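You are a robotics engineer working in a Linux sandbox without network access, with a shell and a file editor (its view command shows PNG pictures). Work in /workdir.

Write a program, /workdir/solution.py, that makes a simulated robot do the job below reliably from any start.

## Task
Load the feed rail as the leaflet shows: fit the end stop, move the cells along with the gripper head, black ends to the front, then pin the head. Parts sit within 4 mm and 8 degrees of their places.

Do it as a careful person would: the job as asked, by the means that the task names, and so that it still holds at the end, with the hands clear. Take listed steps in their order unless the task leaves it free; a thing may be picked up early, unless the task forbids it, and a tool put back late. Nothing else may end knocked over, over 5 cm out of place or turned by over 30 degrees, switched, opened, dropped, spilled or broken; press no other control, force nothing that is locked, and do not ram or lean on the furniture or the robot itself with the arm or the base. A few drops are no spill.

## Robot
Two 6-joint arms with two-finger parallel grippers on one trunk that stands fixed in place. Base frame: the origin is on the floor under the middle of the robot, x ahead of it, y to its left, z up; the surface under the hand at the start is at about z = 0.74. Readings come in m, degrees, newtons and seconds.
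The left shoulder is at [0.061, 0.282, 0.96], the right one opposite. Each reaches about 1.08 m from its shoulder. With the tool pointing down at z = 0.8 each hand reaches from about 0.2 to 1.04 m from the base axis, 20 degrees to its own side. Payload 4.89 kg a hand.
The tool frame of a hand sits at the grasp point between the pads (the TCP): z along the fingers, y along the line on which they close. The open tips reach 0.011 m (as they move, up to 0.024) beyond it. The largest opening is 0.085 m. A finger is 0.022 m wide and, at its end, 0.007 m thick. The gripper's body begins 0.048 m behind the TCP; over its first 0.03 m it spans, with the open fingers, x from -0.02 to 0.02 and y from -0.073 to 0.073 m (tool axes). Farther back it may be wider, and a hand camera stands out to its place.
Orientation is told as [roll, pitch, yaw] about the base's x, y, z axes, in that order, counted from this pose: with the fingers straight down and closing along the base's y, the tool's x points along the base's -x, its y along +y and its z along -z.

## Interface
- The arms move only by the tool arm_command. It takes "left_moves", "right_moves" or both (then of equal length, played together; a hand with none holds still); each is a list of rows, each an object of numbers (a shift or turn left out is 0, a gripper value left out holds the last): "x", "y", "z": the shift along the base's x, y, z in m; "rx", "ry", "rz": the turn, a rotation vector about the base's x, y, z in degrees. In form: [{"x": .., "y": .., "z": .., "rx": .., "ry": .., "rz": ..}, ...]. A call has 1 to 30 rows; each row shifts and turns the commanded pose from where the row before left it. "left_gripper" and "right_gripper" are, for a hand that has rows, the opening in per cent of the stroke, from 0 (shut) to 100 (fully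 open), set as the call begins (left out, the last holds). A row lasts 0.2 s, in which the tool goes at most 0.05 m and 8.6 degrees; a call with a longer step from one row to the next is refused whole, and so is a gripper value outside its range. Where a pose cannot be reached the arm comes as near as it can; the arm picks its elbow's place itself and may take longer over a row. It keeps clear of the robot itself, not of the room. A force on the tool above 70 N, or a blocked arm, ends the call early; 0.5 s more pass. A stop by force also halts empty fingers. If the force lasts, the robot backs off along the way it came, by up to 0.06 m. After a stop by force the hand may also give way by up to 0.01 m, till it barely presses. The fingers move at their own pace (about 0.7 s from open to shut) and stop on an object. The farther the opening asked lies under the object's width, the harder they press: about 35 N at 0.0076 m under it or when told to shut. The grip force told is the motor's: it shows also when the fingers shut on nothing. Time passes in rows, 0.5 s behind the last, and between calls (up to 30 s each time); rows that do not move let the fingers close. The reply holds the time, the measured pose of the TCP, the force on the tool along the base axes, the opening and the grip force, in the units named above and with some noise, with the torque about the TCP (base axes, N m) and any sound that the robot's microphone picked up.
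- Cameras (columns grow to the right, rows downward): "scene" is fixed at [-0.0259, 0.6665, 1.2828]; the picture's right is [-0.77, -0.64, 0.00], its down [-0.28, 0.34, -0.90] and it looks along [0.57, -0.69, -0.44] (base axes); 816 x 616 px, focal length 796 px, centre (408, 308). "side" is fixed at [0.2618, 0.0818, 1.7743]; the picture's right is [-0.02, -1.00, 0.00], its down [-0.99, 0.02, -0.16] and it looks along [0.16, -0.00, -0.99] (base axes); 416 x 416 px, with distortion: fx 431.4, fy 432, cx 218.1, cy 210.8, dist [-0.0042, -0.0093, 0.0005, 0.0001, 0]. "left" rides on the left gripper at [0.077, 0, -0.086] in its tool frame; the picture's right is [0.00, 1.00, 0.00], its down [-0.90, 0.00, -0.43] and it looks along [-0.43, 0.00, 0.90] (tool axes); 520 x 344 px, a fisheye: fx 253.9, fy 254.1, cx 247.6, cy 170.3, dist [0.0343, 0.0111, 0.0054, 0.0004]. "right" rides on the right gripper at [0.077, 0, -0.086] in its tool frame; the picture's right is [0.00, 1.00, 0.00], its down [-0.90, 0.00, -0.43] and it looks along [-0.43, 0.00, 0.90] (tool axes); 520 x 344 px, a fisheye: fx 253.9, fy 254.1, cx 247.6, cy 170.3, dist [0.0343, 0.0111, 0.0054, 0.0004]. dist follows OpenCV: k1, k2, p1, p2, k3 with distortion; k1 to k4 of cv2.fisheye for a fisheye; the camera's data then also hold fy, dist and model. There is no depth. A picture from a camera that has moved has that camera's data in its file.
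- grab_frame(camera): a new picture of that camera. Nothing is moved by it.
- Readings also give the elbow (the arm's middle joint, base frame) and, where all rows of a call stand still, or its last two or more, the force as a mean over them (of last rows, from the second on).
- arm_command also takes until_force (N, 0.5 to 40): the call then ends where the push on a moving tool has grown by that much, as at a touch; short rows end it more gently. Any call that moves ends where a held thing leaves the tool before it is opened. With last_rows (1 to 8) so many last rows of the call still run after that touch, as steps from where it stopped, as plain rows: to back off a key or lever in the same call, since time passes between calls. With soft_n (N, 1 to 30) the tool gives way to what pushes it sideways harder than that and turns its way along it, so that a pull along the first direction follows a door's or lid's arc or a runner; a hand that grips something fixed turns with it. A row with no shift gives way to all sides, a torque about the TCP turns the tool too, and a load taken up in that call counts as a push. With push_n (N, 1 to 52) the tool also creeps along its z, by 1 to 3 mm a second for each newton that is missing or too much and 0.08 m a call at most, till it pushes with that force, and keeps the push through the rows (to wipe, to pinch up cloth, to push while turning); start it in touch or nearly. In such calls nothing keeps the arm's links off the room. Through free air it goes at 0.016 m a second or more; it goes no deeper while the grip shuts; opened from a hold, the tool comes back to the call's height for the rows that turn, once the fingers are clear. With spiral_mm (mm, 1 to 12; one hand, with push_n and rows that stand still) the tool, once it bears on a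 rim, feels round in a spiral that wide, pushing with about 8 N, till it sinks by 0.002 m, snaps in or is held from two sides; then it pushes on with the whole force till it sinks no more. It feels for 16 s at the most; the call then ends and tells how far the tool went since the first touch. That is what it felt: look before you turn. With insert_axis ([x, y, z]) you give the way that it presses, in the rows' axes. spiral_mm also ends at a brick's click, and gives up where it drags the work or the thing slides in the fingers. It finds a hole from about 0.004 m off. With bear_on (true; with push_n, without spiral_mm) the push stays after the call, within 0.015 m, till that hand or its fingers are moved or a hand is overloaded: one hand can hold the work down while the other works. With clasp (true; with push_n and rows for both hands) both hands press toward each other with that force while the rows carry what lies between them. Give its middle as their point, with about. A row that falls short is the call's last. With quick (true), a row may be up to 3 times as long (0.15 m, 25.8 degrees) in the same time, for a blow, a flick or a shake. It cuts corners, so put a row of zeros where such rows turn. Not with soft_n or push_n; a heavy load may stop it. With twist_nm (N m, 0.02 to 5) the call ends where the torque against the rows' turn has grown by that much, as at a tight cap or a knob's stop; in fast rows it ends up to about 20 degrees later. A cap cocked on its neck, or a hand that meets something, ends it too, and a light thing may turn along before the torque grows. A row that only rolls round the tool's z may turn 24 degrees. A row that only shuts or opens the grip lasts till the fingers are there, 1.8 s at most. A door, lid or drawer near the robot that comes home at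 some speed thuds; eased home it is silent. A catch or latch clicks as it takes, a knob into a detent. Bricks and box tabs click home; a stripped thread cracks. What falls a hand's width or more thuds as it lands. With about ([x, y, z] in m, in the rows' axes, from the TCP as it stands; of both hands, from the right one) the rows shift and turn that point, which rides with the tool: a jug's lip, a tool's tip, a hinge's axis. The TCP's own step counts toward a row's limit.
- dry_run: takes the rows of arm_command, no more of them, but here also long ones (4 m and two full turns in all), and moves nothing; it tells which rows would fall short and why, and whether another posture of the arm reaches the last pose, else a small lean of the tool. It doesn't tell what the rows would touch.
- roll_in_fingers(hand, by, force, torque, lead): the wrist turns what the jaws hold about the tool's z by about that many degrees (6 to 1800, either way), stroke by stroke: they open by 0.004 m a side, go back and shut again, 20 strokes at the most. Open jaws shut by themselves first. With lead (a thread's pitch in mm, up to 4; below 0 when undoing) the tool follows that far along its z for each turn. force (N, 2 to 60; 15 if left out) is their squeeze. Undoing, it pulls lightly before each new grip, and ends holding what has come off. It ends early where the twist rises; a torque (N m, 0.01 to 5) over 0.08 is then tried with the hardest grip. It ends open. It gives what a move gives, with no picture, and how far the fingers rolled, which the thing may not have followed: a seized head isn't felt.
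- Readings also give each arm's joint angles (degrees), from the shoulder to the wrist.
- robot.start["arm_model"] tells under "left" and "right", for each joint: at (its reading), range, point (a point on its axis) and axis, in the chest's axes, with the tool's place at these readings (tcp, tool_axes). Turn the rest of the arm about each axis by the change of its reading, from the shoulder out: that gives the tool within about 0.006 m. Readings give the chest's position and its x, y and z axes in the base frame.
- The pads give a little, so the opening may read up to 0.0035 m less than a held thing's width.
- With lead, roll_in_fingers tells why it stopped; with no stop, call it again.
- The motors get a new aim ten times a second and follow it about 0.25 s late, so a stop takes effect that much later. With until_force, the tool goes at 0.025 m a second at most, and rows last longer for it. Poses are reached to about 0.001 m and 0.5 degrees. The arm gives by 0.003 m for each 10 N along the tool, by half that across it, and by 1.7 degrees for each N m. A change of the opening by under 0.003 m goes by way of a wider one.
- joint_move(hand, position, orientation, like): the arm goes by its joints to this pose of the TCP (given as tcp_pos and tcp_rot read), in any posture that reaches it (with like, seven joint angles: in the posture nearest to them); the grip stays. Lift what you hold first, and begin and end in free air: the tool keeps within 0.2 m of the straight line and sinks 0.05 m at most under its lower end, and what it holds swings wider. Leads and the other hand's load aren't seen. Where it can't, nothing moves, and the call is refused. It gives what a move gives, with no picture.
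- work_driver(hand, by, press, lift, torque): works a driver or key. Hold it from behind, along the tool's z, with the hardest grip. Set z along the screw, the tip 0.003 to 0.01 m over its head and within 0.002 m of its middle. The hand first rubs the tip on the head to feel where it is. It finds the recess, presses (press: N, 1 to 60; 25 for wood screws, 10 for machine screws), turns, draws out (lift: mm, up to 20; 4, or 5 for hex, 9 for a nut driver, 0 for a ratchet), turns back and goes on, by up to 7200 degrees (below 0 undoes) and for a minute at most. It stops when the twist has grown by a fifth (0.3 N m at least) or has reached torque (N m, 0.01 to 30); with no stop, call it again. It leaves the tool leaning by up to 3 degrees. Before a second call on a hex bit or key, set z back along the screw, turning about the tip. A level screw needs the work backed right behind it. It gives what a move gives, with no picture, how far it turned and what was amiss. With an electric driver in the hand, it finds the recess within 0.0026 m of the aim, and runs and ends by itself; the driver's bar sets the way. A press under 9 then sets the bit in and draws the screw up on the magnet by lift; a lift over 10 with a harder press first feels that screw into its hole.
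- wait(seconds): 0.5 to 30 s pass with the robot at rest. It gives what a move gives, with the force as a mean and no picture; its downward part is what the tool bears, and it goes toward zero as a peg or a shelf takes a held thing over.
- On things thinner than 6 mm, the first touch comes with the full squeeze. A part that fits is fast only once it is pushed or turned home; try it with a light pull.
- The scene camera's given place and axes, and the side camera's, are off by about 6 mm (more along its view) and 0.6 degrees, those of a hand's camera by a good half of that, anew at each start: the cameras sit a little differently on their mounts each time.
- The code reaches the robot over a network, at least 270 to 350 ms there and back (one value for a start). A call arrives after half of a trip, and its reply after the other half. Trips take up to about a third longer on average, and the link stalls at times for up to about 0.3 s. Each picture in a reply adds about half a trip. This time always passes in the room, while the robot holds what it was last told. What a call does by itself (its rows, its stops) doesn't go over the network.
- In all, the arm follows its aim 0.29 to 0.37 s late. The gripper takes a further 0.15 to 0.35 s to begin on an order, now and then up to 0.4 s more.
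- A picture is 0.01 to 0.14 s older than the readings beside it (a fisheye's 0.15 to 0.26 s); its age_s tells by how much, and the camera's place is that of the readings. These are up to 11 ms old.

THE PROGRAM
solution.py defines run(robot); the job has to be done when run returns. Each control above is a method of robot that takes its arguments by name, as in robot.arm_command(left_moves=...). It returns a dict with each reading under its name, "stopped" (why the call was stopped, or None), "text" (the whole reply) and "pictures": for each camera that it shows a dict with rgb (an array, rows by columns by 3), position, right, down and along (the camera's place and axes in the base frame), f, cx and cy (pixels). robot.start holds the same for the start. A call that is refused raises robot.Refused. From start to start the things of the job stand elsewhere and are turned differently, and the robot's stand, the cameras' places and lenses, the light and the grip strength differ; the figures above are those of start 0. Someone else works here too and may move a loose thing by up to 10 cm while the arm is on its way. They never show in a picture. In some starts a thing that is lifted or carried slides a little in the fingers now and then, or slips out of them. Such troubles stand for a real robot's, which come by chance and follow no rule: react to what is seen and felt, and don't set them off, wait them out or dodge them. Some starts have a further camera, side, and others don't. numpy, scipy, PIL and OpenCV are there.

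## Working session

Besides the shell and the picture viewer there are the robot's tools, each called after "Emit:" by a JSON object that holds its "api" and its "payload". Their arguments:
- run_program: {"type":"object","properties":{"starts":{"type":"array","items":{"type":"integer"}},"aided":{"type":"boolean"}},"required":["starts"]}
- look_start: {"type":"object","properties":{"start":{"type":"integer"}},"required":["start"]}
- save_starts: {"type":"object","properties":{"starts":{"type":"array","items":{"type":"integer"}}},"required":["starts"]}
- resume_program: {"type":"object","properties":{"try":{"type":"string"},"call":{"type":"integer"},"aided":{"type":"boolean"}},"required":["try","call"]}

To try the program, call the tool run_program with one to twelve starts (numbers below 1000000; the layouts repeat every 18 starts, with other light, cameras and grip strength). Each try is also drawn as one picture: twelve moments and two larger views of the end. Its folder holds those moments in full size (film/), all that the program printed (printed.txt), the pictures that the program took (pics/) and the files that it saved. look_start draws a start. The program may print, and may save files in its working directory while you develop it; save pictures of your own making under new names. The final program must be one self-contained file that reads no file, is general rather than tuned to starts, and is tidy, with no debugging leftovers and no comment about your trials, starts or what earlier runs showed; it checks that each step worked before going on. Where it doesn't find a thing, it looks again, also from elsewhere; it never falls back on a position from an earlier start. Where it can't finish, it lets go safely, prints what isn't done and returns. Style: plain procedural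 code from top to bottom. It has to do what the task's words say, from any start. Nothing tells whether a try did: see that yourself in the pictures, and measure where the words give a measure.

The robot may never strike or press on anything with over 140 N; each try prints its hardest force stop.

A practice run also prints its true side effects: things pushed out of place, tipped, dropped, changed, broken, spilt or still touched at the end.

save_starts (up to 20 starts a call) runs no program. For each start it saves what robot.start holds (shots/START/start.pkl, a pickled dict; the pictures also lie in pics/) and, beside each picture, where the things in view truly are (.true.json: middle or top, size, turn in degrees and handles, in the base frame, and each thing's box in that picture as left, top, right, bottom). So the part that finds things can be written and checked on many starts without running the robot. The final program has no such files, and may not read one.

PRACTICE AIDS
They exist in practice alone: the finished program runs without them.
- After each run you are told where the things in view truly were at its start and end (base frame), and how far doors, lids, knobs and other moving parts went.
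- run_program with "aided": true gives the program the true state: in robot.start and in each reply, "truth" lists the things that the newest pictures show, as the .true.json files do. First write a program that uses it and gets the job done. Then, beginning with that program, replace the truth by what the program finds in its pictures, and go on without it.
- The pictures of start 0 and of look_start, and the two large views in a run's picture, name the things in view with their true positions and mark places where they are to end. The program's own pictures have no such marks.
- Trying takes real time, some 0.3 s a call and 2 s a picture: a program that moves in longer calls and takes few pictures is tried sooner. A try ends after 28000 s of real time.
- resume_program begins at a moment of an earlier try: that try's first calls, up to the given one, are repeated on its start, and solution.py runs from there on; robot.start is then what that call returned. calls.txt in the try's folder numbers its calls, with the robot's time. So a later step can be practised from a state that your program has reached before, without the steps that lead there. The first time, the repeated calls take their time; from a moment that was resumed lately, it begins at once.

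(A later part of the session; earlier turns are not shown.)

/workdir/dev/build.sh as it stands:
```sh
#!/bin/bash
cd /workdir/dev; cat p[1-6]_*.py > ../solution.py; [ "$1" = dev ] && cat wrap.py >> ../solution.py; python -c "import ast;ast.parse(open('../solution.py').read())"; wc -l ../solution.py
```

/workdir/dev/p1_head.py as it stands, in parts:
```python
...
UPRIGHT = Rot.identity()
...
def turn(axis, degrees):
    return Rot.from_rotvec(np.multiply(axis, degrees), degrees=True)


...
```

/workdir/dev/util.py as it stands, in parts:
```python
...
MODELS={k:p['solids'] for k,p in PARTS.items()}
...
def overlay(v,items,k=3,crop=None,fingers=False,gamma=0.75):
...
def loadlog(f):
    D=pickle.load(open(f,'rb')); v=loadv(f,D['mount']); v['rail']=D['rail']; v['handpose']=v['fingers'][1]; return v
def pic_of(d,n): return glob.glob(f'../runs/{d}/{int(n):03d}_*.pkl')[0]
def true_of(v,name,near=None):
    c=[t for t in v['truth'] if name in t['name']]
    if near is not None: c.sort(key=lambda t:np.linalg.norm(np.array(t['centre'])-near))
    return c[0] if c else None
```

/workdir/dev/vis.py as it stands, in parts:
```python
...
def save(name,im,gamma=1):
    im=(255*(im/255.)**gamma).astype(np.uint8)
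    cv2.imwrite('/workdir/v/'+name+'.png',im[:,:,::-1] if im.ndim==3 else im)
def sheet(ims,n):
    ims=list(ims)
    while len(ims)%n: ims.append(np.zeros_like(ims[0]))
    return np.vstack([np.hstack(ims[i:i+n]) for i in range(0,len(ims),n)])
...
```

```bash
cd /workdir/dev; cat p5_arm.py p6_job.py wrap.py
```

```text
def make_arm(robot, side):
    arm = {"robot": robot, "side": side, "reading": robot.start, "mount": np.zeros(6), "parked": False,
           "shoulder": np.add(robot.start["chest position"], robot.start["arm_model"][side]["point"][0])}
    arm["aim"] = hand_pose(arm)
    return arm


def hand_pose(arm):
    position, angles = (arm["reading"][arm["side"] + name] for name in ("_tcp_pos", "_tcp_rot"))
    return np.array(position), Rot.from_euler("xyz", angles, degrees=True)


def finger_gap(arm):
    return arm["reading"][arm["side"] + "_finger_gap"]


def overreach(arm, pose):
    """By how much a pose lies beyond the arm's easy reach."""
    wrist = placed(pose, 0.24 * Z) - arm["shoulder"]
    return np.hypot(np.hypot(*wrist[:2]) - 0.11, wrist[2]) - 0.79


def hand_angles(arm, pose):
    """Roll, pitch and yaw of a pose, and how far that yaw turns the last joint from its middle."""
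    wrist = placed(pose, 0.24 * Z) - arm["shoulder"]
    aside = np.sign(arm["shoulder"][1]) * np.arcsin(min(0.133 / np.hypot(*wrist[:2]), 1))
    middle = np.degrees(np.arctan2(wrist[1], wrist[0]) + aside)
    roll, pitch, yaw = pose[1].as_euler("xyz", degrees=True)
    twist = (yaw - middle + 180) % 360 - 180
    return (roll, pitch, middle + twist), twist


def move(arm, poses, step=0.04, opening=None, **options):
    """Take the hand through the poses, with the fingers at this opening; False if it was stopped."""
    path = [arm["aim"]]
    for pose in poses:
        start, end = (np.r_[p[0], hand_angles(arm, p)[0]] for p in (path[-1], pose))
        count = int(max(np.linalg.norm((end - start)[:3]) / step, np.abs(end - start)[3:].sum() / 8)) + 1
        path += [(v[:3], Rot.from_euler("xyz", v[3:], degrees=True)) for v in np.linspace(start, end, count + 1)[1:]]
    steps = [np.r_[b[0] - a[0], (b[1] * a[1].inv()).as_rotvec(degrees=True)] for a, b in zip(path, path[1:])]
    rows = [dict(zip(("x", "y", "z", "rx", "ry", "rz"), s.tolist())) for s in steps] + [{}]
    if opening is not None:
        options[arm["side"] + "_gripper"] = min(100 * opening / OPEN, 100)
    for first in range(0, len(rows), 30):
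        arm["reading"] = arm["robot"].arm_command(**{arm["side"] + "_moves": rows[first:first + 30]}, **options)
        stopped = arm["reading"]["stopped"]
        if stopped:
            break

    # Rows count from the commanded pose, which the measured one only scatters about.
    now, aim = hand_pose(arm), path[-1]
    if stopped and steps:
        k = np.argmin([np.linalg.norm(p[0] - now[0]) for p in path[1:]])
        way = unit(steps[k][:3])
        aim = path[k][0] + way * (way @ (now[0] - path[k][0])), path[k + 1][1]
    error = np.r_[now[0] - aim[0], (now[1] * aim[1].inv()).as_rotvec()]
    near = np.linalg.norm(error[:3]) < 0.004 and np.linalg.norm(error[3:]) < 0.03
    arm["aim"] = nudged(aim, 0.2 * error) if near and (not stopped or "as was asked" in stopped) else now
    arm["parked"] = False
    return not stopped


def raised(pose, height):
    """The pose, lifted to this height if it is lower."""
    return np.maximum(pose[0], [-np.inf, -np.inf, height]), pose[1]


def backed(pose, distance):
    """The pose, drawn back along the fingers."""
    return placed(pose, distance * Z), pose[1]


def travel(arm, pose, opening=OPEN):
    """Take the empty hand to a pose, above everything that stands in front of the leaflet."""
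    for _ in range(2):
        move(arm, [raised(arm["aim"], TABLE + 0.19), raised(pose, TABLE + 0.19), pose], opening=opening)
        if np.linalg.norm(hand_pose(arm)[0] - pose[0]) < 0.005:
            return True
    return False


def park(arm):
    if not arm["parked"]:
        place = np.array([0.45, 1.07 * arm["shoulder"][1], 1.1])
        arm["parked"] = move(arm, [raised(arm["aim"], 1.0), (place, UPRIGHT)], opening=OPEN)


def look(arm):
    picture = arm["robot"].grab_frame(camera=arm["side"])["pictures"][arm["side"]]
    return make_view(picture, hand_pose(arm), finger_gap(arm), arm["mount"])


def look_at(arm, spot, distance, angles=(0, 10, 0)):
    """A view of a spot in the rail's frame; the hand leans back where it would not reach."""
    target = placed(arm["rail"], spot)
    axis = unit(np.cross(target - arm["shoulder"], Z))
    for lean in range(0, 45, 5):
        rotation = turn(axis, lean) * arm["rail"][1] * Rot.from_euler("xyz", angles, degrees=True)
        pose = target + rotation.apply(distance * np.array([-0.3, 0, 0.954]) - CAMERA), rotation
        if overreach(arm, pose) < 0:
            travel(arm, pose)
            break
    return look(arm)


def hand_points(gap):
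    """Points that fill the gripper, its camera and the wrist, in the hand's frame."""
    bulk = [box("dark", (-95, -40), (-18, 18), (68, 110)), box("dark", (-42, 42), (-42, 42), (85, 200))]
    grids = [np.meshgrid(*[np.linspace(a, b, min(int((b - a) / 0.006), 10) + 2) for a, b in limits.T])
             for _, limits, _ in finger_solids(gap) + bulk]
    return np.vstack([np.stack(grid, -1).reshape(-1, 3) for grid in grids])


def clashes(arm, pose, points, slide):
    """Whether the hand, at this pose, would meet the table, the rail or the leaflet."""
    points = placed(combined(inverse(arm["rail"]), pose), points)
    points = points[points[:, 2] < 0.27]
    return (points[:, 2] < 0.0005).any() or any(
        ((points > limits[0] - MM) & (points < limits[1] + MM)).all(1).any()
        for _, limits, _ in rail_solids(slide) + LEAFLET)


def take_arm(job, side):
    """The arm that works next; the other one gets out of its way."""
    park(job["left" if side == "right" else "right"])
    return job[side]


def locate_rail(job):
    """A rough pose of the rail: from where the hands are, else from above other parts of the table."""
    for side in ("right", "left"):
        rail = find_rail(look(job[side]))
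        if rail:
            return rail
    for side, x, y in [("right", 0.5, 0), ("right", 0.7, -0.1), ("right", 0.35, -0.1), ("right", 0.55, -0.35),
                       ("left", 0.7, 0.2), ("left", 0.5, 0.35)]:
        arm = take_arm(job, side)
        travel(arm, (np.array([x, y, 1.12]), UPRIGHT))
        rail = find_rail(look(arm))
        if rail:
            return rail
    return None


def calibrate(arm, rail):
    """Find how this hand's camera sits and where this arm has the rail, from five sides."""
    arm["rail"], s = rail, np.sign(arm["shoulder"][1])
    stations = [(0.02, 0.11, 0.3, (0, 10, 0)), (0.02, 0.08, 0.25, (0, 0, -50 * s)), (0.02, 0.03, 0.25, (20 * s, 0, 0)),
                (0.02, 0.12, 0.25, (-20 * s, 0, 50 * s)), (-0.1, 0.08, 0.32, (0, 10, 0))]
    for _ in range(2):
        views = [look_at(arm, (x, s * y, 0.06), distance, angles) for x, y, distance, angles in stations]
        arm["mount"], arm["rail"], share = fit_mount(views, rail_solids(0), arm["rail"])
        if share > 0.7:
            return True
    return False


def rail_screen(job, arm):
    return [(rail_solids(job["slide"]), arm["rail"])]


def loose_parts(job, arm, view, kind):
    """The parts of a kind that the view shows lying on the rail or on the table around it."""
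    def on_rail(point):
        x, y, _ = placed(inverse(arm["rail"]), point)
        return -0.03 < x < 0.07 and (0.025 if kind in ROW_OF_CELLS else -0.19) < y < 0.165

    def on_table(point):
        x, y, _ = placed(inverse(arm["rail"]), point)
        return x < 0.15 and y < 0.4 and not (-0.05 < x < 0.09 and abs(y - 0.01) < 0.205)

    screens = rail_screen(job, arm)
    found = find_parts(view, kind, TABLE + 0.056, on_rail, screens) if job["mishap"] else []
    return found + sorted(find_parts(view, kind, TABLE, on_table, screens), key=lambda part: -part[1])


def sightings(job, arm, kind):
    """Look for a part from one station after another, and yield each pose at which one is seen."""
    near = (-0.12, 0.06) if kind in ROW_OF_CELLS else (-0.11, -0.18)
    for x, y in [near, (-0.02, 0.08), (-0.02, -0.15), (-0.16, -0.08), (-0.14, 0.24), (-0.1, -0.36), near]:
        for pose, _ in loose_parts(job, arm, look_at(arm, (x, y, 0.02), 0.35), kind):
            yield pose


def seat_of(arm, kind, offset=(0, 0, 0)):
    """The pose of a part in its seat, shifted by so many mm."""
    return combined(arm["rail"], (np.add(PARTS[kind]["seat"], offset) * MM, PARTS[kind]["level"]))


def like_poses(kind, pose):
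    """The turns of a resting part that cannot be told apart, with a slight tilt taken as none."""
    x, y, z = pose[1].as_matrix().T
    if kind in ROW_OF_CELLS:
        z = unit(z * [1, 1, abs(z[2]) > 0.12])
        y, spins = unit(np.cross(z, Z)), (0, 25, -25)
    elif z[2] > 0.96:
        y, z = unit(y * [1, 1, 0]) if kind == "end stop" else Y, Z
        spins = (0, 180) if kind == "end stop" else range(0, 360, 45)
    else:
        y, spins = y if kind == "end stop" else unit(np.cross(z, Z)), (0, 180)
    rotation = Rot.from_matrix(np.column_stack([np.cross(y, z), y, z]))
    flips = (0, 180) if kind == "divider" else (0,)
    return [(pose[0], rotation * turn(X, flip) * turn(Z, spin)) for flip in flips for spin in spins]


def plan_grip(job, arm, kind, pose):
    """The easiest way to grip a part and seat it: the hand's pose at the grip and the part's pose in it."""
    part = PARTS[kind]
    twists = {"end stop": (0, 90, -90), "lock pin": (0, 45, -45, 90, -90)}.get(kind, (0, 180))
    options = []
    for twist in twists:
        for pitch in (0, -15, 15, -30, 30, -45, 45):
            rotation = turn(Z, twist) * turn(Y, pitch)
            depth = 0.012 + 0.00012 * abs(pitch)
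            hand = part["grip"] * MM * (kind not in ROW_OF_CELLS or abs(pitch) < 30) * Z + rotation.apply(depth * Z), rotation
            held = combined(inverse(hand), (np.zeros(3), part["level"]))
            for like in like_poses(kind, pose):
                ends = [combined(p, inverse(held)) for p in (like, seat_of(arm, kind))]
                tilts = [np.degrees(np.arccos(min(end[1].apply(Z)[2], 1))) for end in ends]
                turns = np.abs([hand_angles(arm, end)[1] for end in ends])
                carried = [raised(end, TABLE + (part["carry"] + 30) * MM) for end in ends]
                if max(tilts) < 55 and max(turns) < 170 and max(overreach(arm, end) for end in carried) < 0:
                    cost = sum(tilts) / 15 + (turns[0] / 120) ** 2 + turns[1] / 360 + abs(np.sin(np.radians(twist)))
                    cost += 3 * sum(same_pose(ends[0], other, 0.015, 12) for other in job["blocked"])
                    options.append((cost, ends, held))
    spread, shut = hand_points((part["width"] + 14) * MM), hand_points(part["width"] * MM)
    for _, (grip, seat), held in sorted(options, key=lambda option: option[0]):
        if not clashes(arm, grip, spread, job["slide"]) and not clashes(arm, seat, shut, job["slide"]):
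            return grip, held
    return None


def same_pose(a, b, distance, degrees):
    return np.linalg.norm(a[0] - b[0]) < distance and np.degrees((a[1] * b[1].inv()).magnitude()) < degrees


def holds(arm, kind):
    return abs(finger_gap(arm) - PARTS[kind]["width"] * MM) < 0.004


def approach(job, arm, kind, pose):
    """Bring the open hand over a part until a close look agrees with where the hand is; returns the plan."""
    plan = plan_grip(job, arm, kind, pose)
    for _ in range(4):
        if not plan or not travel(arm, backed(plan[0], 0.06)):
            return None
        found = [p for p, _ in loose_parts(job, arm, look(arm), kind)]
        if not found:
            return None
        pose = min(found, key=lambda p: np.linalg.norm(p[0] - pose[0]))
        last, plan = plan, plan_grip(job, arm, kind, pose)
        if plan and same_pose(plan[0], last[0], 0.02, 15):
            return plan
    return None


def pick(job, arm, kind, grip):
    """Come down over the part and shut the fingers; where it is not caught, back off."""
    width = PARTS[kind]["width"] * MM
    move(arm, [backed(grip, 0.025)], step=0.015, opening=width + 0.014)
    move(arm, [grip], step=0.004, until_force=6)
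    if np.linalg.norm(hand_pose(arm)[0] - grip[0]) < 0.005:
        move(arm, [], opening=0)
        if holds(arm, kind):
            return True
        move(arm, [], opening=width + 0.014)
    job["blocked"].append(grip)
    move(arm, [backed(grip, 0.06)], step=0.015)
    return False


def see_held(job, arm, kind, held, either_end):
    """Where the part now lies in the fingers, or None if it is not seen there."""
    view, hand = look(arm), hand_pose(arm)
    guesses = [held]
    if either_end:
        guesses += [(held[0] + held[1].apply([0, 0, z]), held[1] * turn(X, 180)) for z in (0, -0.009)]
    slid = [nudged(held, np.array([x, 0, z, 0, tilt, 0])) for tilt in (0, 0.2, -0.2, 0.45, -0.45)
            for x in (0, 0.009, -0.009) for z in (0, -0.007, 0.007)]
    turns, reach = ((0.7, 1, 0.7), 5) if kind == "lock pin" else ((0.7, 4, 3), 8)
    for trials, enough in ((guesses, 0.72), (slid, 0.55)):
        pose, share = fit_part([view], kind, [combined(hand, g) for g in trials],
                               freedom((3, 0.5, 3), turns, hand[1]), rail_screen(job, arm), reach)
        if pose and share > enough:
            return combined(inverse(hand), pose)
    return None


def off_seat(arm, kind, pose):
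    """How far a part at this pose is from its seat, in mm along the rail's axes, and its lean in degrees."""
    offset, rotation = combined(inverse(seat_of(arm, kind)), pose)
    return *PARTS[kind]["level"].apply(offset) / MM, np.degrees(np.arccos(min(rotation.apply(Z)[2], 1)))


def insert(job, arm, kind, held):
    """Carry the gripped part to its seat and lower it in, a little elsewhere each time that it catches."""
    part = PARTS[kind]

    def hand_at(offset):
        return combined(seat_of(arm, kind, offset), inverse(held))

    height = part["carry"] - part["seat"][2]
    before, over = hand_at((-100, 0, height)), hand_at((0, 0, height))
    move(arm, [raised(arm["aim"], over[0][2]), before, over], step=0.02)
    for attempt in range(16):
        held = holds(arm, kind) and see_held(job, arm, kind, held, kind.endswith("cell") and attempt == 0)
        if not held:
            return False
        aside = turn(Z, 137.5 * attempt).apply(X) * part["hunt"] * np.sqrt(max(attempt - 1, 0))
        way = [hand_at(aside + offset) for offset in part["way in"]]
        if way[0][1].apply(Z)[2] < 0.5 or overreach(arm, way[0]) > 0.015:
            return False
        if move(arm, [raised(way[0], arm["aim"][0][2]), way[0]], step=0.01):
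            move(arm, way[1:], step=0.002, until_force=part["touch"])
            if holds(arm, kind) and off_seat(arm, kind, combined(hand_pose(arm), held))[2] < part["slack"]:
                return True
            move(arm, [raised(arm["aim"], way[0][0][2] + 0.005)], step=0.008)
    return False


def let_go(arm, kind):
    move(arm, [], opening=(PARTS[kind]["width"] + 9) * MM)
    move(arm, [backed(arm["aim"], 0.03), raised(backed(arm["aim"], 0.03), arm["aim"][0][2] + 0.07)], step=0.02)


def put_back(arm, kind, grip):
    """Set the held part down where it was taken."""
    height = TABLE + (PARTS[kind]["carry"] + 30) * MM
    move(arm, [raised(arm["aim"], height), raised(grip, height), backed(grip, 0.035)], step=0.02)
    move(arm, [backed(grip, -0.003)], step=0.002, until_force=3)
    let_go(arm, kind)


def seen_seated(job, arm, kind):
    """Look from two sides whether the part lies in its seat; a cell may lie anywhere in the load zone."""
    shifts = sorted(range(-60, 61, 12), key=abs) if kind in ROW_OF_CELLS else (0,)
    guesses = [seat_of(arm, kind, (0, y, 0)) for y in shifts]
    for roll, pitch in ((20, 0), (12, -10)):
        views = [look_at(arm, np.multiply(PARTS[kind]["seat"], MM), 0.22, (a, pitch, 0)) for a in (-roll, roll)]
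        pose, _ = fit_part(views, kind, guesses, freedom((3, 8, 3), 3, arm["rail"][1]), rail_screen(job, arm))
        if pose:
            x, y, z, lean = off_seat(arm, kind, pose)
            if abs(x) < 3.5 and abs(y) < 3.5 + 1.1 * max(shifts) and abs(z) < 2.5 and lean < 5:
                return True
    return False


def fit_in(job, kind):
    """Find a part of this kind and put it into its seat; after a miss or a slip, find it anew."""
    sides = ["left", "right"] if kind in ROW_OF_CELLS else ["right", "left"]
    job["mishap"], job["blocked"] = False, []
    for _ in range(6):
        plan = None
        for side in sides:
            arm = take_arm(job, side)
            plan = next(filter(None, (approach(job, arm, kind, pose) for pose in sightings(job, arm, kind))), None)
            if plan:
                break
        if not plan:
            return False
        if not pick(job, arm, kind, plan[0]):
            continue
        if insert(job, arm, kind, plan[1]):
            let_go(arm, kind)
        elif holds(arm, kind):
            put_back(arm, kind, plan[0])
        if seen_seated(job, arm, kind):
            return True
        job["mishap"] = True
    return False


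def find_slide(job, arm, view):
    """How far the head has been slid from its rear end, or None if it is not seen."""
    for slide in sorted(np.arange(0, STROKE + 0.01, 0.01), key=lambda s: abs(s - job["slide"])):
        guess = combined(arm["rail"], (-slide * Y, UPRIGHT))
        pose, share = fit_pose([view], HEAD, guess, freedom((0.3, 8, 0.3), 0, arm["rail"][1]))
        if share > 0.65:
            return -placed(inverse(arm["rail"]), pose[0])[1]
    return None


def stroke_head(job, stay):
    """Take the head by its knob and push it home; unless it is to stay, draw it back again."""
    arm = take_arm(job, "left")

    def knob_at(slide):
        return combined(arm["rail"], (KNOB - slide * Y, UPRIGHT))

    for attempt in range(3):
        if attempt:
            slide = find_slide(job, arm, look_at(arm, (0.02, 0.1, 0.08), 0.24))
            if slide is None:
                continue
            job["slide"] = slide
        travel(arm, backed(knob_at(job["slide"]), 0.035), opening=0.04)
        if move(arm, [knob_at(job["slide"])], step=0.005, until_force=6):
            move(arm, [], opening=0)
        home = False
        if abs(finger_gap(arm) - 0.022) < 0.004:
            move(arm, [knob_at(STROKE + 0.0025)], step=0.006, until_force=15)
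            home = np.linalg.norm(hand_pose(arm)[0] - knob_at(STROKE)[0]) < 0.003
            job["slide"] = STROKE if home and stay else 0.002
            if not (home and stay):
                move(arm, [knob_at(job["slide"])], step=0.015)
        move(arm, [], opening=0.04)
        move(arm, [backed(arm["aim"], 0.05)], step=0.02)
        if home:
            return True
    return False


def row_complete(job):
    """Look whether the head is home and each cell lies in its place, with its black end to the front."""
    arm = take_arm(job, "left")
    unseen, home = set(range(len(ROW_OF_CELLS))), False
    for y, angles in ((-0.04, (0, -5, 0)), (-0.08, (0, -15, 0)), (0, (0, 10, 0))):
        view = look_at(arm, (0, y, 0.07), 0.23, angles)
        slide = find_slide(job, arm, view)
        home |= slide is not None and abs(slide - STROKE) < 0.002
        for i in list(unseen):
            kind = ROW_OF_CELLS[i]
            pose = seat_of(arm, kind, (0, -PARTS[kind]["seat"][1] - 21.3 * (len(ROW_OF_CELLS) - 1 - i), 0))
            if colours_agree(view, PARTS[kind]["solids"], pose, rail_screen(job, arm)):
                unseen.remove(i)
        if home and not unseen:
            return True
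    return False


def load_rail(job):
    """Work through the leaflet; returns what is not done, or None."""
    rail = locate_rail(job)
    if not rail or not all(calibrate(take_arm(job, side), rail) for side in ("left", "right")):
        return "the rail was not found, so nothing is fitted"
    if not fit_in(job, "end stop"):
        return "the end stop, the cells and the pin are not fitted"
    for number, kind in enumerate(ROW_OF_CELLS, 1):
        if not fit_in(job, kind):
            return f"piece {number} of the row ({kind}), those after it and the pin are not fitted"
        if not stroke_head(job, stay=number == len(ROW_OF_CELLS)):
            return f"the head did not push piece {number} home; those after it and the pin are not fitted"
    if not row_complete(job):
        return "the row does not look as the leaflet shows, and the head is not pinned"
    if not fit_in(job, "lock pin"):
        return "the head is not pinned"
    return None


def run(robot):
    job = {"left": make_arm(robot, "left"), "right": make_arm(robot, "right"), "slide": 0}
    undone = load_rail(job)
    for side in ("left", "right"):
        park(job[side])
    print(f"Not finished: {undone}." if undone else "The rail is loaded and the head is pinned.")


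import pickle as _pk, time as _tm
_N = [0]; _T = [None]
def _mm(v): return np.round(np.asarray(v) * 1000, 1).tolist()
def _ps(p): return None if p is None else (_mm(p[0]), np.round(p[1].as_euler("xyz", degrees=True)).astype(int).tolist())
def _ax(p): return None if p is None else (_mm(p[0]), np.round(p[1].apply(Z), 2).tolist())
def _log(*a):
    with open("log.txt", "a") as f: print(*a, file=f)
def _near(p):
    c = [t for t in (_T[0] or []) if t["name"][:3] in ("tri", "rou", "end", "loc")]
    if not c: return ""
    t = min(c, key=lambda t: np.linalg.norm(np.array(t["centre"]) - p))
    return f"true {t['centre']} {t['yaw']} {t['tilt']} err {_mm(p - t['centre'])}"
_look, _move = look, move
def look(arm):
    import sys
    g = arm["robot"].grab_frame(camera=arm["side"]); pic = dict(g["pictures"][arm["side"]])
    v = make_view(pic, hand_pose(arm), finger_gap(arm), arm["mount"]); _N[0] += 1; r = arm["reading"]; _T[0] = g.get("truth")
    f = sys._getframe(1)
    while f.f_code.co_name in ("look_at", "<listcomp>"): f = f.f_back
    _pk.dump(dict(pic=pic, truth=_T[0], mount=arm["mount"], rail=arm.get("rail"), r={k: x for k, x in r.items() if k not in ("pictures", "truth")}), open(f"{_N[0]:03d}_{f.f_code.co_name}.pkl", "wb"))
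    return v
def move(arm, poses, step=0.04, opening=None, **o):
    ok = _move(arm, poses, step, opening, **o); r = arm["reading"]
    odd = [l for l in r["text"].split("\n") if "heard" in l or "reach" in l or "short" in l]
    if (r["stopped"] and "as was asked" not in r["stopped"]) or odd:
        print("!!", r["time"], r["stopped"], odd); _log("!!", r["time"], r["stopped"], odd, _ps(hand_pose(arm)))
    if "until_force" in o: _log("   guarded", r["time"], "touch" if r["stopped"] else "free", _mm(hand_pose(arm)[0] - poses[-1][0]), r[arm["side"] + "_wrist_force"], "gap", _mm(finger_gap(arm)))
    return ok
def _wrap(name, show):
    g = globals()[name]
    def f(*a, **k):
        out = g(*a, **k); _log(f"[{_N[0]}]", name, show(out, *a, **k)); return out
    globals()[name] = f
_wrap("calibrate", lambda o, arm, rail: (o, arm["side"], _mm(arm["mount"][:3]), _ps(arm["rail"])))
_wrap("loose_parts", lambda o, job, arm, v, kind: (kind, [(_ax(p), round(float(s), 2), _near(p[0])) for p, s in o]))
_wrap("approach", lambda o, job, arm, kind, p: (arm["side"], o and _ps(o[0])))
_wrap("pick", lambda o, job, arm, *a: (o, _mm(finger_gap(arm)), arm["reading"][arm["side"] + "_grasp_force"]))
_wrap("see_held", lambda o, job, arm, kind, *a: (_ax(o), o and _near(placed(hand_pose(arm), o[0]))))
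_wrap("off_seat", lambda o, arm, kind, p: (kind, np.round(o, 1).tolist(), _near(p[0])))
for _n in ("insert", "put_back", "seen_seated", "fit_in", "stroke_head", "row_complete", "find_slide"):
    _wrap(_n, lambda o, *a, **k: (o, [x for x in a if isinstance(x, str)]))
```

```bash
cd /workdir/dev; ./build.sh; cp ../solution.py old/fallback1.py; ls ../runs | tail -5
```

```text
874 ../solution.py
012_start25
012_start31
012_start32
012_start33
012_start35
```

Emit:
{"api": "run_program", "payload": {"starts": [44,45,46,47]}}

```text
start 44: the program ran to its end; ended at 565 s after 235 calls; force stops 0; side effects: none; picture: runs/013_start44/film.png
truly, at the start (base frame, m): trial cell middle [0.337, 0.149, 0.756], turned -90.0 degrees; trial cell middle [0.336, 0.023, 0.756], turned -90.0 degrees; trial cell middle [0.336, -0.061, 0.756], turned -90.0 degrees; round lot divider middle [0.337, 0.107, 0.756], turned -90.0 degrees; trial cell middle [0.337, 0.191, 0.756], turned -90.0 degrees; trial cell middle [0.337, 0.065, 0.756], turned -90.0 degrees; trial cell middle [0.336, -0.019, 0.756], turned -90.0 degrees; end stop middle [0.338, -0.159, 0.766], turned -99.0 degrees; lock pin middle [0.385, -0.27, 0.773], turned -79.0 degrees; sliding gripper head middle [0.505, 0.182, 0.828], slid to 0.0 (shut 0.0, open 0.149); leaflet middle [0.733, 0.129, 0.873], turned -93.0 degrees; grooved cell tray middle [0.337, 0.065, 0.744], turned -90.0 degrees; pin block middle [0.385, -0.27, 0.759], turned -79.0 degrees
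truly, at the end (base frame, m): trial cell middle [0.483, -0.129, 0.807], turned -90.0 degrees; trial cell middle [0.483, -0.108, 0.807], turned 90.0 degrees; trial cell middle [0.483, -0.086, 0.807], turned 90.0 degrees; round lot divider middle [0.483, -0.065, 0.807], turned -90.0 degrees; trial cell middle [0.482, -0.043, 0.807], turned -90.0 degrees; trial cell middle [0.483, -0.021, 0.807], turned -90.0 degrees; trial cell middle [0.483, 0.0, 0.807], turned -90.0 degrees; end stop middle [0.482, -0.153, 0.822], turned -90.0 degrees; lock pin middle [0.56, 0.035, 0.827], turned -79.0 degrees; pin block middle [0.385, -0.27, 0.759], turned -79.0 degrees
truly, parts that move: sliding gripper head slides from 0 (shut) to 149 (open) mm: 0 at the start, 0 to 149.2 on the way, 149.2 at the end
The rail is loaded and the head is pinned.

start 45: the program ran to its end; ended at 577 s after 235 calls; force stops 0; side effects: none; picture: runs/013_start45/film.png
truly, at the start (base frame, m): trial cell middle [0.362, 0.159, 0.756], turned -85.0 degrees; trial cell middle [0.372, 0.033, 0.756], turned -85.0 degrees; trial cell middle [0.378, -0.051, 0.756], turned -85.0 degrees; round lot divider middle [0.365, 0.117, 0.756], turned -85.0 degrees; trial cell middle [0.358, 0.2, 0.756], turned -85.0 degrees; trial cell middle [0.368, 0.075, 0.756], turned -85.0 degrees; trial cell middle [0.375, -0.009, 0.756], turned -85.0 degrees; end stop middle [0.386, -0.136, 0.766], turned 157.0 degrees; lock pin middle [0.444, -0.235, 0.773], turned -58.0 degrees; sliding gripper head middle [0.555, 0.182, 0.828], slid to 0.0 (shut 0.0, open 0.149); pin block middle [0.444, -0.235, 0.759], turned -58.0 degrees; leaflet middle [0.804, -0.082, 0.873], turned -95.0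 degrees
truly, at the end (base frame, m): trial cell middle [0.533, -0.129, 0.807], turned -90.0 degrees; trial cell middle [0.533, -0.107, 0.807], turned -90.0 degrees; trial cell middle [0.532, -0.086, 0.807], turned 90.0 degrees; round lot divider middle [0.533, -0.065, 0.807], turned 90.0 degrees; trial cell middle [0.533, -0.043, 0.807], turned 90.0 degrees; trial cell middle [0.533, -0.022, 0.807], turned 90.0 degrees; trial cell middle [0.533, -0.001, 0.807], turned -90.0 degrees; end stop middle [0.532, -0.153, 0.822], turned 89.0 degrees; lock pin middle [0.61, 0.035, 0.827], turned -57.0 degrees; pin block middle [0.444, -0.235, 0.759], turned -58.0 degrees
truly, parts that move: sliding gripper head slides from 0 (shut) to 149 (open) mm: 0 at the start, 0 to 149.2 on the way, 149.1 at the end
The rail is loaded and the head is pinned.

start 46: the program ran to its end; ended at 561 s after 243 calls; force stops 0; side effects: none; picture: runs/013_start46/film.png
truly, at the start (base frame, m): trial cell middle [0.356, 0.217, 0.756], turned -98.0 degrees; trial cell middle [0.338, 0.092, 0.756], turned -98.0 degrees; trial cell middle [0.326, 0.009, 0.756], turned -98.0 degrees; round lot divider middle [0.35, 0.175, 0.756], turned -98.0 degrees; trial cell middle [0.362, 0.259, 0.756], turned -98.0 degrees; trial cell middle [0.344, 0.134, 0.756], turned -98.0 degrees; trial cell middle [0.332, 0.051, 0.756], turned -98.0 degrees; end stop middle [0.312, -0.066, 0.766], turned -84.0 degrees; lock pin middle [0.399, -0.279, 0.773], turned -107.0 degrees; sliding gripper head middle [0.505, 0.182, 0.828], slid to 0.0 (shut 0.0, open 0.149); pin block middle [0.399, -0.279, 0.759], turned -107.0 degrees; leaflet middle [0.727, 0.107, 0.873], turned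 -75.0 degrees
truly, at the end (base frame, m): trial cell middle [0.482, -0.086, 0.807], turned 90.0 degrees; trial cell middle [0.483, -0.129, 0.807], turned 90.0 degrees; trial cell middle [0.483, -0.108, 0.807], turned -90.0 degrees; round lot divider middle [0.483, -0.065, 0.807], turned -90.0 degrees; trial cell middle [0.483, -0.001, 0.807], turned -90.0 degrees; trial cell middle [0.482, -0.022, 0.807], turned -90.0 degrees; trial cell middle [0.483, -0.044, 0.807], turned -90.0 degrees; end stop middle [0.482, -0.153, 0.822], turned -90.0 degrees; lock pin middle [0.56, 0.034, 0.827], turned -106.0 degrees; pin block middle [0.399, -0.278, 0.759], turned -107.0 degrees
truly, parts that move: sliding gripper head slides from 0 (shut) to 149 (open) mm: 0 at the start, 0 to 149.2 on the way, 149.2 at the end
The rail is loaded and the head is pinned.

start 47: the program ran to its end; ended at 621 s after 247 calls; force stops 0; side effects: none; picture: runs/013_start47/film.png
truly, at the start (base frame, m): trial cell middle [0.433, 0.16, 0.756], turned -94.0 degrees; trial cell middle [0.425, 0.034, 0.756], turned -94.0 degrees; trial cell middle [0.419, -0.05, 0.756], turned -94.0 degrees; round lot divider middle [0.43, 0.118, 0.756], turned -94.0 degrees; trial cell middle [0.436, 0.202, 0.756], turned -94.0 degrees; trial cell middle [0.427, 0.076, 0.756], turned -94.0 degrees; trial cell middle [0.422, -0.008, 0.756], turned -94.0 degrees; end stop middle [0.436, -0.16, 0.766], turned -76.0 degrees; lock pin middle [0.454, -0.237, 0.773], turned -72.0 degrees; sliding gripper head middle [0.605, 0.182, 0.828], slid to 0.0 (shut 0.0, open 0.149); pin block middle [0.454, -0.237, 0.759], turned -72.0 degrees; grooved cell tray middle [0.427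, 0.076, 0.744], turned -94.0 degrees; leaflet middle [0.84, -0.029, 0.873], turned -84.0 degrees
truly, at the end (base frame, m): trial cell middle [0.583, -0.13, 0.807], turned -90.0 degrees; trial cell middle [0.583, -0.108, 0.807], turned 90.0 degrees; trial cell middle [0.581, -0.087, 0.807], turned 90.0 degrees; round lot divider middle [0.583, -0.066, 0.807], turned 90.0 degrees; trial cell middle [0.583, -0.044, 0.807], turned -90.0 degrees; trial cell middle [0.582, -0.023, 0.807], turned -90.0 degrees; trial cell middle [0.583, -0.001, 0.807], turned -90.0 degrees; end stop middle [0.582, -0.153, 0.822], turned -90.0 degrees; lock pin middle [0.66, 0.035, 0.827], turned -72.0 degrees; pin block middle [0.454, -0.237, 0.759], turned -72.0 degrees
truly, parts that move: sliding gripper head slides from 0 (shut) to 149 (open) mm: 0 at the start, 0 to 149.2 on the way, 149.2 at the end
The rail is loaded and the head is pinned.
```

```bash
cd /workdir/dev; cat util.py t10.py sh1.py; tail -25 ../runs/012_start18/log.txt | cut -c1-260; tail -22 ../runs/012_start22/log.txt | cut -c1-260; ls ../runs/012_start18 | tr '\n' ' '
```

```text
import glob,pickle,os
for f in sorted(glob.glob('/workdir/dev/p[1-6]_*.py')): exec(compile(open(f).read(),f,'exec'))
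MODELS={k:p['solids'] for k,p in PARTS.items()}
from vis import save,sheet
def hp(r,h): return np.array(r[h+'_tcp_pos']),Rot.from_euler('xyz',r[h+'_tcp_rot'],degrees=True)
def loadv(f,mount=np.zeros(6)):
    d=pickle.load(open(f,'rb')); r=d['r']; pic=d['pic']
    h=min(('left','right'),key=lambda h:np.linalg.norm(np.array(r[h+'_tcp_pos'])-pic['position']))
    if isinstance(mount,dict): mount=mount[h]
    v=make_view(pic,hp(r,h),r[h+'_finger_gap'],mount); v['rgb']=pic['rgb']; v['truth']=d.get('truth'); v['hand']=h; v['r']=r; v['file']=f
    return v
def overlay(v,items,k=3,crop=None,fingers=False,gamma=0.75):
    im=cv2.resize((255*(v['rgb']/255.)**gamma).astype(np.uint8),None,fx=k,fy=k,interpolation=cv2.INTER_CUBIC)
    allp=[]
    if fingers: items=items+[(v['fingers'][0],v['fingers'][1],None)]
    for solids,pose,scr in items:
        vv=v if scr is not None else dict(v,fingers=([],pose))
        pts,_,own=outline(vv,solids,pose,scr or [])
        uv=project(v,placed(pose,pts)); allp.append(uv)
        for u in uv: cv2.circle(im,tuple(np.round(((u+.5)*k-.5)*16).astype(int).tolist()),16,(0,255,0),-1,cv2.LINE_AA,4)
    if crop:
        c=np.round((allp[0].mean(0) if len(allp[0]) else np.array([260,170]))*k).astype(int)
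        im=np.pad(im,((crop,crop),(crop,crop),(0,0)))[c[1]+crop//2:c[1]+crop//2+crop,c[0]+crop//2:c[0]+crop//2+crop]
    return im[::-1,::-1]
def loadlog(f):
    D=pickle.load(open(f,'rb')); v=loadv(f,D['mount']); v['rail']=D['rail']; v['handpose']=v['fingers'][1]; return v
def pic_of(d,n): return glob.glob(f'../runs/{d}/{int(n):03d}_*.pkl')[0]
def true_of(v,name,near=None):
    c=[t for t in v['truth'] if name in t['name']]
    if near is not None: c.sort(key=lambda t:np.linalg.norm(np.array(t['centre'])-near))
    return c[0] if c else None
from util import *
import json,time
class R: pass
for s in range(18):
    r=R(); r.start=pickle.load(open(f'../shots/{s}/start.pkl','rb'))
    T={(t['name'],tuple(t['centre'])):t for f in glob.glob(f'../shots/{s}/pics/*.true.json') for t in json.load(open(f))['things']}.values()
    H=[t for t in T if 'head' in t['name']][0]; O=np.array([H['centre'][0]-0.0228,H['centre'][1]-0.182,0.74])
    job={'left':make_arm(r,'left'),'right':make_arm(r,'right'),'slide':0,'blocked':[]}
    for h in('left','right'): job[h]['rail']=(O,UPRIGHT)
    out=[]; t0=time.time()
    def sh(h,k,p):
        pl=plan_grip(job,job[h],k,p)
        if not pl: return None
        return [np.round(hand_angles(job[h],e)[0]).astype(int).tolist() for e in (pl[0],combined(seat_of(job[h],k),inverse(pl[1])))]
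    for t in T:
        c=np.array(t['centre'])
        if t['name']=='end stop': job['slide']=0; out.append(('stop',sh('right','end stop',(c,turn(Z,t['yaw']+90)))))
        if t['name']=='lock pin': job['slide']=0.149; out.append(('pin',sh('right','lock pin',(c,UPRIGHT))))
        if 'divider' in t['name']:
            job['slide']=0
            for a in (0,180): out.append(('cell',sh('left','white cell',(c,turn(Z,t['yaw']+90+a)*turn(Y,-90)))))
    print(s,sorted(out,key=lambda o:o[0]),round(time.time()-t0,1))
from util import *
import sys
def im(f):
    v=pickle.load(open(f,'rb'))['pic']['rgb']; return (255*(v/255.)**0.8).astype(np.uint8)[::-1,::-1]
d=sys.argv[1]; names=sys.argv[3:]
fs=[sorted(glob.glob(f'../runs/{d}/*{n}.pkl'))[0] for n in names]
save('a',sheet([im(f) for f in fs],int(sys.argv[2])))
[62] loose_parts ('lock pin', [(([425.5, -105.3, 750.6], [0.51, 0.86, 0.08]), 0.84, 'true [0.426, -0.102, 0.749] -34.0 90 err [-0.5, -3.3, 1.6]')])
[62] approach ('right', None)
[63] loose_parts ('lock pin', [(([428.6, -105.3, 747.1], [0.37, 0.92, 0.12]), 0.82, 'true [0.426, -0.102, 0.749] -34.0 90 err [2.6, -3.3, -1.9]')])
[63] approach ('right', None)
[64] loose_parts ('lock pin', [(([447.4, -84.8, 745.8], [-0.8, -0.57, 0.19]), 0.7, 'true [0.426, -0.102, 0.749] -34.0 90 err [21.4, 17.2, -3.2]')])
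[64] approach ('right', None)
[65] loose_parts ('lock pin', [(([425.4, -97.8, 742.2], [0.59, 0.8, -0.01]), 0.7, 'true [0.426, -0.102, 0.749] -34.0 90 err [-0.6, 4.2, -6.8]')])
[65] approach ('right', None)
[66] loose_parts ('lock pin', [(([426.3, -103.5, 745.2], [0.52, 0.83, 0.19]), 0.86, 'true [0.426, -0.102, 0.749] -34.0 90 err [0.3, -1.5, -3.8]')])
[66] approach ('right', None)
[67] loose_parts ('lock pin', [(([425.4, -100.6, 744.7], [0.58, 0.79, 0.2]), 0.87, 'true [0.426, -0.102, 0.749] -34.0 90 err [-0.6, 1.4, -4.3]')])
[67] approach ('left', None)
[68] loose_parts ('lock pin', [(([442.0, -78.6, 744.9], [-0.56, -0.81, 0.16]), 0.76, 'true [0.426, -0.102, 0.749] -34.0 90 err [16.0, 23.4, -4.1]')])
[68] approach ('left', None)
[69] loose_parts ('lock pin', [(([425.4, -103.2, 748.4], [0.52, 0.84, 0.11]), 0.83, 'true [0.426, -0.102, 0.749] -34.0 90 err [-0.6, -1.2, -0.6]')])
[69] approach ('left', None)
[70] loose_parts ('lock pin', [(([425.9, -103.9, 748.6], [0.51, 0.86, 0.09]), 0.85, 'true [0.426, -0.102, 0.749] -34.0 90 err [-0.1, -1.9, -0.4]')])
[70] approach ('left', None)
[71] loose_parts ('lock pin', [(([446.6, -83.2, 746.7], [-0.82, -0.55, 0.18]), 0.75, 'true [0.426, -0.102, 0.749] -34.0 90 err [20.6, 18.8, -2.3]')])
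[71] approach ('left', None)
[72] loose_parts ('lock pin', [(([427.5, -97.3, 741.6], [0.54, 0.84, 0.01]), 0.73, 'true [0.426, -0.102, 0.749] -34.0 90 err [1.5, 4.7, -7.4]')])
[72] approach ('left', None)
[73] loose_parts ('lock pin', [(([426.1, -102.3, 747.9], [0.52, 0.84, 0.16]), 0.87, 'true [0.426, -0.102, 0.749] -34.0 90 err [0.1, -0.3, -1.1]')])
[73] approach ('left', None)
[73] fit_in (False, ['lock pin'])
[63] loose_parts ('lock pin', [(([505.5, -57.3, 745.3], [-0.18, -0.97, 0.13]), 0.69, 'true [0.497, -0.087, 0.749] -13.0 90 err [8.5, 29.7, -3.7]')])
[63] approach ('right', None)
[64] loose_parts ('lock pin', [(([498.4, -80.8, 743.5], [0.27, 0.96, -0.05]), 0.77, 'true [0.497, -0.087, 0.749] -13.0 90 err [1.4, 6.2, -5.5]')])
[64] approach ('right', None)
[65] loose_parts ('lock pin', [(([498.1, -84.9, 745.4], [0.26, 0.95, 0.18]), 0.79, 'true [0.497, -0.087, 0.749] -13.0 90 err [1.1, 2.1, -3.6]')])
[65] approach ('right', None)
[66] loose_parts ('lock pin', [(([499.3, -85.1, 743.4], [0.16, 0.98, 0.13]), 0.8, 'true [0.497, -0.087, 0.749] -13.0 90 err [2.3, 1.9, -5.6]')])
[66] approach ('left', None)
[67] loose_parts ('lock pin', [(([496.7, -90.1, 744.3], [0.21, 0.97, 0.1]), 0.89, 'true [0.497, -0.087, 0.749] -13.0 90 err [-0.3, -3.1, -4.7]')])
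[67] approach ('left', None)
[68] loose_parts ('lock pin', [(([501.7, -80.1, 769.2], [0.04, 0.0, 1.0]), 0.83, 'true [0.497, -0.087, 0.749] -13.0 90 err [4.7, 6.9, 20.2]')])
[69] loose_parts ('lock pin', [(([501.2, -89.6, 742.0], [0.04, 0.99, 0.13]), 0.79, 'true [0.497, -0.087, 0.749] -13.0 90 err [4.2, -2.6, -7.0]')])
[69] approach ('left', None)
[70] loose_parts ('lock pin', [(([495.8, -87.7, 748.9], [0.2, 0.97, 0.14]), 0.87, 'true [0.497, -0.087, 0.749] -13.0 90 err [-1.2, -0.7, -0.1]')])
[70] approach ('left', None)
[71] loose_parts ('lock pin', [(([498.5, -89.0, 745.9], [0.12, 0.99, 0.12]), 0.86, 'true [0.497, -0.087, 0.749] -13.0 90 err [1.5, -2.0, -3.1]')])
[71] approach ('left', None)
[72] loose_parts ('lock pin', [(([499.6, -83.2, 743.9], [0.17, 0.98, -0.01]), 0.79, 'true [0.497, -0.087, 0.749] -13.0 90 err [2.6, 3.8, -5.1]')])
[72] approach ('left', None)
[73] loose_parts ('lock pin', [(([499.2, -84.2, 742.4], [0.17, 0.97, 0.15]), 0.81, 'true [0.497, -0.087, 0.749] -13.0 90 err [2.2, 2.8, -6.6]')])
[73] approach ('left', None)
[73] fit_in (False, ['lock pin'])
001_locate_rail.pkl 002_calibrate.pkl 003_calibrate.pkl 004_calibrate.pkl 005_calibrate.pkl 006_calibrate.pkl 007_calibrate.pkl 008_calibrate.pkl 009_calibrate.pkl 010_calibrate.pkl 011_calibrate.pkl 012_sightings.pkl 013_approach.pkl 014_see_held.pkl 015_seen_seated.pkl 016_seen_seated.pkl 017_sightings.pkl 018_approach.pkl 019_see_held.pkl 020_seen_seated.pkl 021_seen_seated.pkl 022_sightings.pkl 023_approach.pkl 024_see_held.pkl 025_seen_seated.pkl 026_seen_seated.pkl 027_sightings.pkl 028_approach.pkl 029_see_held.pkl 030_seen_seated.pkl 031_seen_seated.pkl 032_sightings.pkl 033_approach.pkl 034_see_held.pkl 035_seen_seated.pkl 036_seen_seated.pkl 037_sightings.pkl 038_approach.pkl 039_see_held.pkl 040_seen_seated.pkl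 041_seen_seated.pkl 042_sightings.pkl 043_approach.pkl 044_see_held.pkl 045_seen_seated.pkl 046_seen_seated.pkl 047_sightings.pkl 048_approach.pkl 049_see_held.pkl 050_seen_seated.pkl 051_seen_seated.pkl 052_row_complete.pkl 053_sightings.pkl 054_approach.pkl 055_seen_seated.pkl 056_seen_seated.pkl 057_seen_seated.pkl 058_seen_seated.pkl 059_sightings.pkl 060_sightings.pkl 061_approach.pkl 062_sightings.pkl 063_sightings.pkl 064_sightings.pkl 065_sightings.pkl 066_sightings.pkl 067_sightings.pkl 068_sightings.pkl 069_sightings.pkl 070_sightings.pkl 071_sightings.pkl 072_sightings.pkl 073_sightings.pkl calls.txt film film.png log.txt pics printed.txt solution.py 
```

```bash
cd /workdir/dev; export OMP_NUM_THREADS=1; cat > s1.py <<'E'
from util import *
ims=[]
for n in (59,61,62,64,65,66,68,71):
    v=loadlog(pic_of('012_start18',n)); t=true_of(v,'lock pin')
    if not t: continue
    p=(np.array(t['centre']),turn(Z,t['yaw']+90)*turn(Y,90))
    ims.append(overlay(v,[(MODELS['lock pin'],p,[])],k=6,crop=380))
save('a',sheet(ims,4))
v=loadlog(pic_of('012_start18',56)); v2=loadlog(pic_of('012_start18',2))
save('b',sheet([overlay(x,[(MODELS['lock pin'],(np.zeros(3),UPRIGHT),[])],k=2) for x in (v,v2)],1))
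E
python s1.py; python t10.py | cut -c1-250
```

```text
0 [('cell', [[0, 0, 10], [0, 0, 0]]), ('cell', [[0, 0, 10], [0, 0, -180]]), ('pin', [[0, 0, 0], [0, 0, 0]]), ('stop', [[0, 0, 16], [0, 0, 0]])] 0.2
1 [('cell', [[0, 0, -7], [0, 0, 0]]), ('cell', [[0, 0, -7], [0, 0, -180]]), ('pin', [[0, 0, 0], [0, 0, 0]]), ('stop', [[0, 0, -3], [0, 0, 0]])] 0.2
2 [('cell', [[0, 0, 0], [0, 0, 0]]), ('cell', [[0, 0, 0], [0, 0, -180]]), ('pin', [[0, 0, 0], [0, 0, 0]]), ('stop', [[0, 0, 16], [0, 0, 0]])] 0.2
3 [('cell', [[0, 0, -14], [0, 0, 0]]), ('cell', [[0, 0, -14], [0, 0, -180]]), ('pin', [[0, 0, 0], [0, 0, 0]]), ('stop', [[0, 0, 9], [0, 0, 0]])] 0.2
4 [('cell', [[0, 0, 1], [0, 0, 0]]), ('cell', [[0, 0, 1], [0, 0, -180]]), ('pin', [[0, 0, 0], [0, 0, 0]]), ('stop', [[0, 0, 10], [0, 0, 0]])] 0.2
5 [('cell', [[0, 0, 5], [0, 0, 0]]), ('cell', [[0, 0, 5], [0, 0, -180]]), ('pin', [[0, 0, 0], [0, 0, 0]]), ('stop', [[0, 0, -6], [0, 0, 0]])] 0.2
6 [('cell', [[0, 0, 0], [0, 0, 0]]), ('cell', [[0, 0, 0], [0, 0, -180]]), ('pin', [[0, 0, 0], [0, 0, 0]]), ('stop', [[0, 0, 21], [0, 0, 0]])] 0.2
7 [('cell', [[0, 0, -6], [0, 0, 0]]), ('cell', [[0, 0, -6], [0, 0, -180]]), ('pin', [[0, 0, 0], [0, 0, 0]]), ('stop', [[0, 0, 40], [0, 0, 0]])] 0.2
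8 [('cell', [[0, 0, 0], [0, 0, 0]]), ('cell', [[0, 0, 0], [0, 0, -180]]), ('pin', [[0, 0, 0], [0, 0, 0]]), ('stop', [[0, 0, -9], [0, 0, 0]])] 0.2
9 [('cell', [[0, 0, 5], [0, 0, 0]]), ('cell', [[0, 0, 5], [0, 0, -180]]), ('pin', [[0, 0, 0], [0, 0, 0]]), ('stop', [[0, 0, 67], [0, 0, 0]])] 0.2
10 [('cell', [[0, 0, -8], [0, 0, 0]]), ('cell', [[0, 0, -8], [0, 0, -180]]), ('pin', [[0, 0, 0], [0, 0, 0]]), ('stop', [[0, 0, 6], [0, 0, 0]])] 0.1
11 [('cell', [[0, 0, -4], [0, 0, 0]]), ('cell', [[0, 0, -4], [0, 0, -180]]), ('pin', [[0, 0, 0], [0, 0, 0]]), ('stop', [[0, 0, 14], [0, 0, 0]])] 0.2
12 [('cell', [[0, 0, 15], [0, 0, 0]]), ('cell', [[0, 0, 15], [0, 0, -180]]), ('pin', [[0, 0, 0], [0, 0, 0]]), ('stop', [[0, 0, 91], [0, 0, 0]])] 0.2
13 [('cell', [[0, 0, 5], [0, 0, 0]]), ('cell', [[0, 0, 5], [0, 0, -180]]), ('pin', [[0, 0, 0], [0, 0, 0]]), ('stop', [[0, 0, -21], [0, 0, 0]])] 0.2
14 [('cell', [[0, 0, -7], [0, 0, 0]]), ('cell', [[0, 0, -7], [0, 0, -180]]), ('pin', [[0, 0, 0], [0, 0, 0]]), ('stop', [[0, 0, -4], [0, 0, 0]])] 0.2
15 [('cell', [[0, 0, -18], [0, 0, 0]]), ('cell', [[0, 0, -18], [0, 0, -180]]), ('pin', [[0, 0, 0], [0, 0, 0]]), ('stop', [[0, 0, -18], [0, 0, 0]])] 0.2
16 [('cell', [[0, 0, -15], [0, 0, 0]]), ('cell', [[0, 0, -15], [0, 0, -180]]), ('pin', [[0, -15, 0], [0, -15, 0]]), ('stop', [[0, 0, 10], [0, 0, 0]])] 0.2
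17 [('cell', [[0, 0, 6], [0, 0, 0]]), ('cell', [[0, 0, 6], [0, 0, -180]]), ('pin', [[0, 0, 0], [0, 0, 0]]), ('stop', [[0, 0, -24], [0, 0, 0]])] 0.2
```

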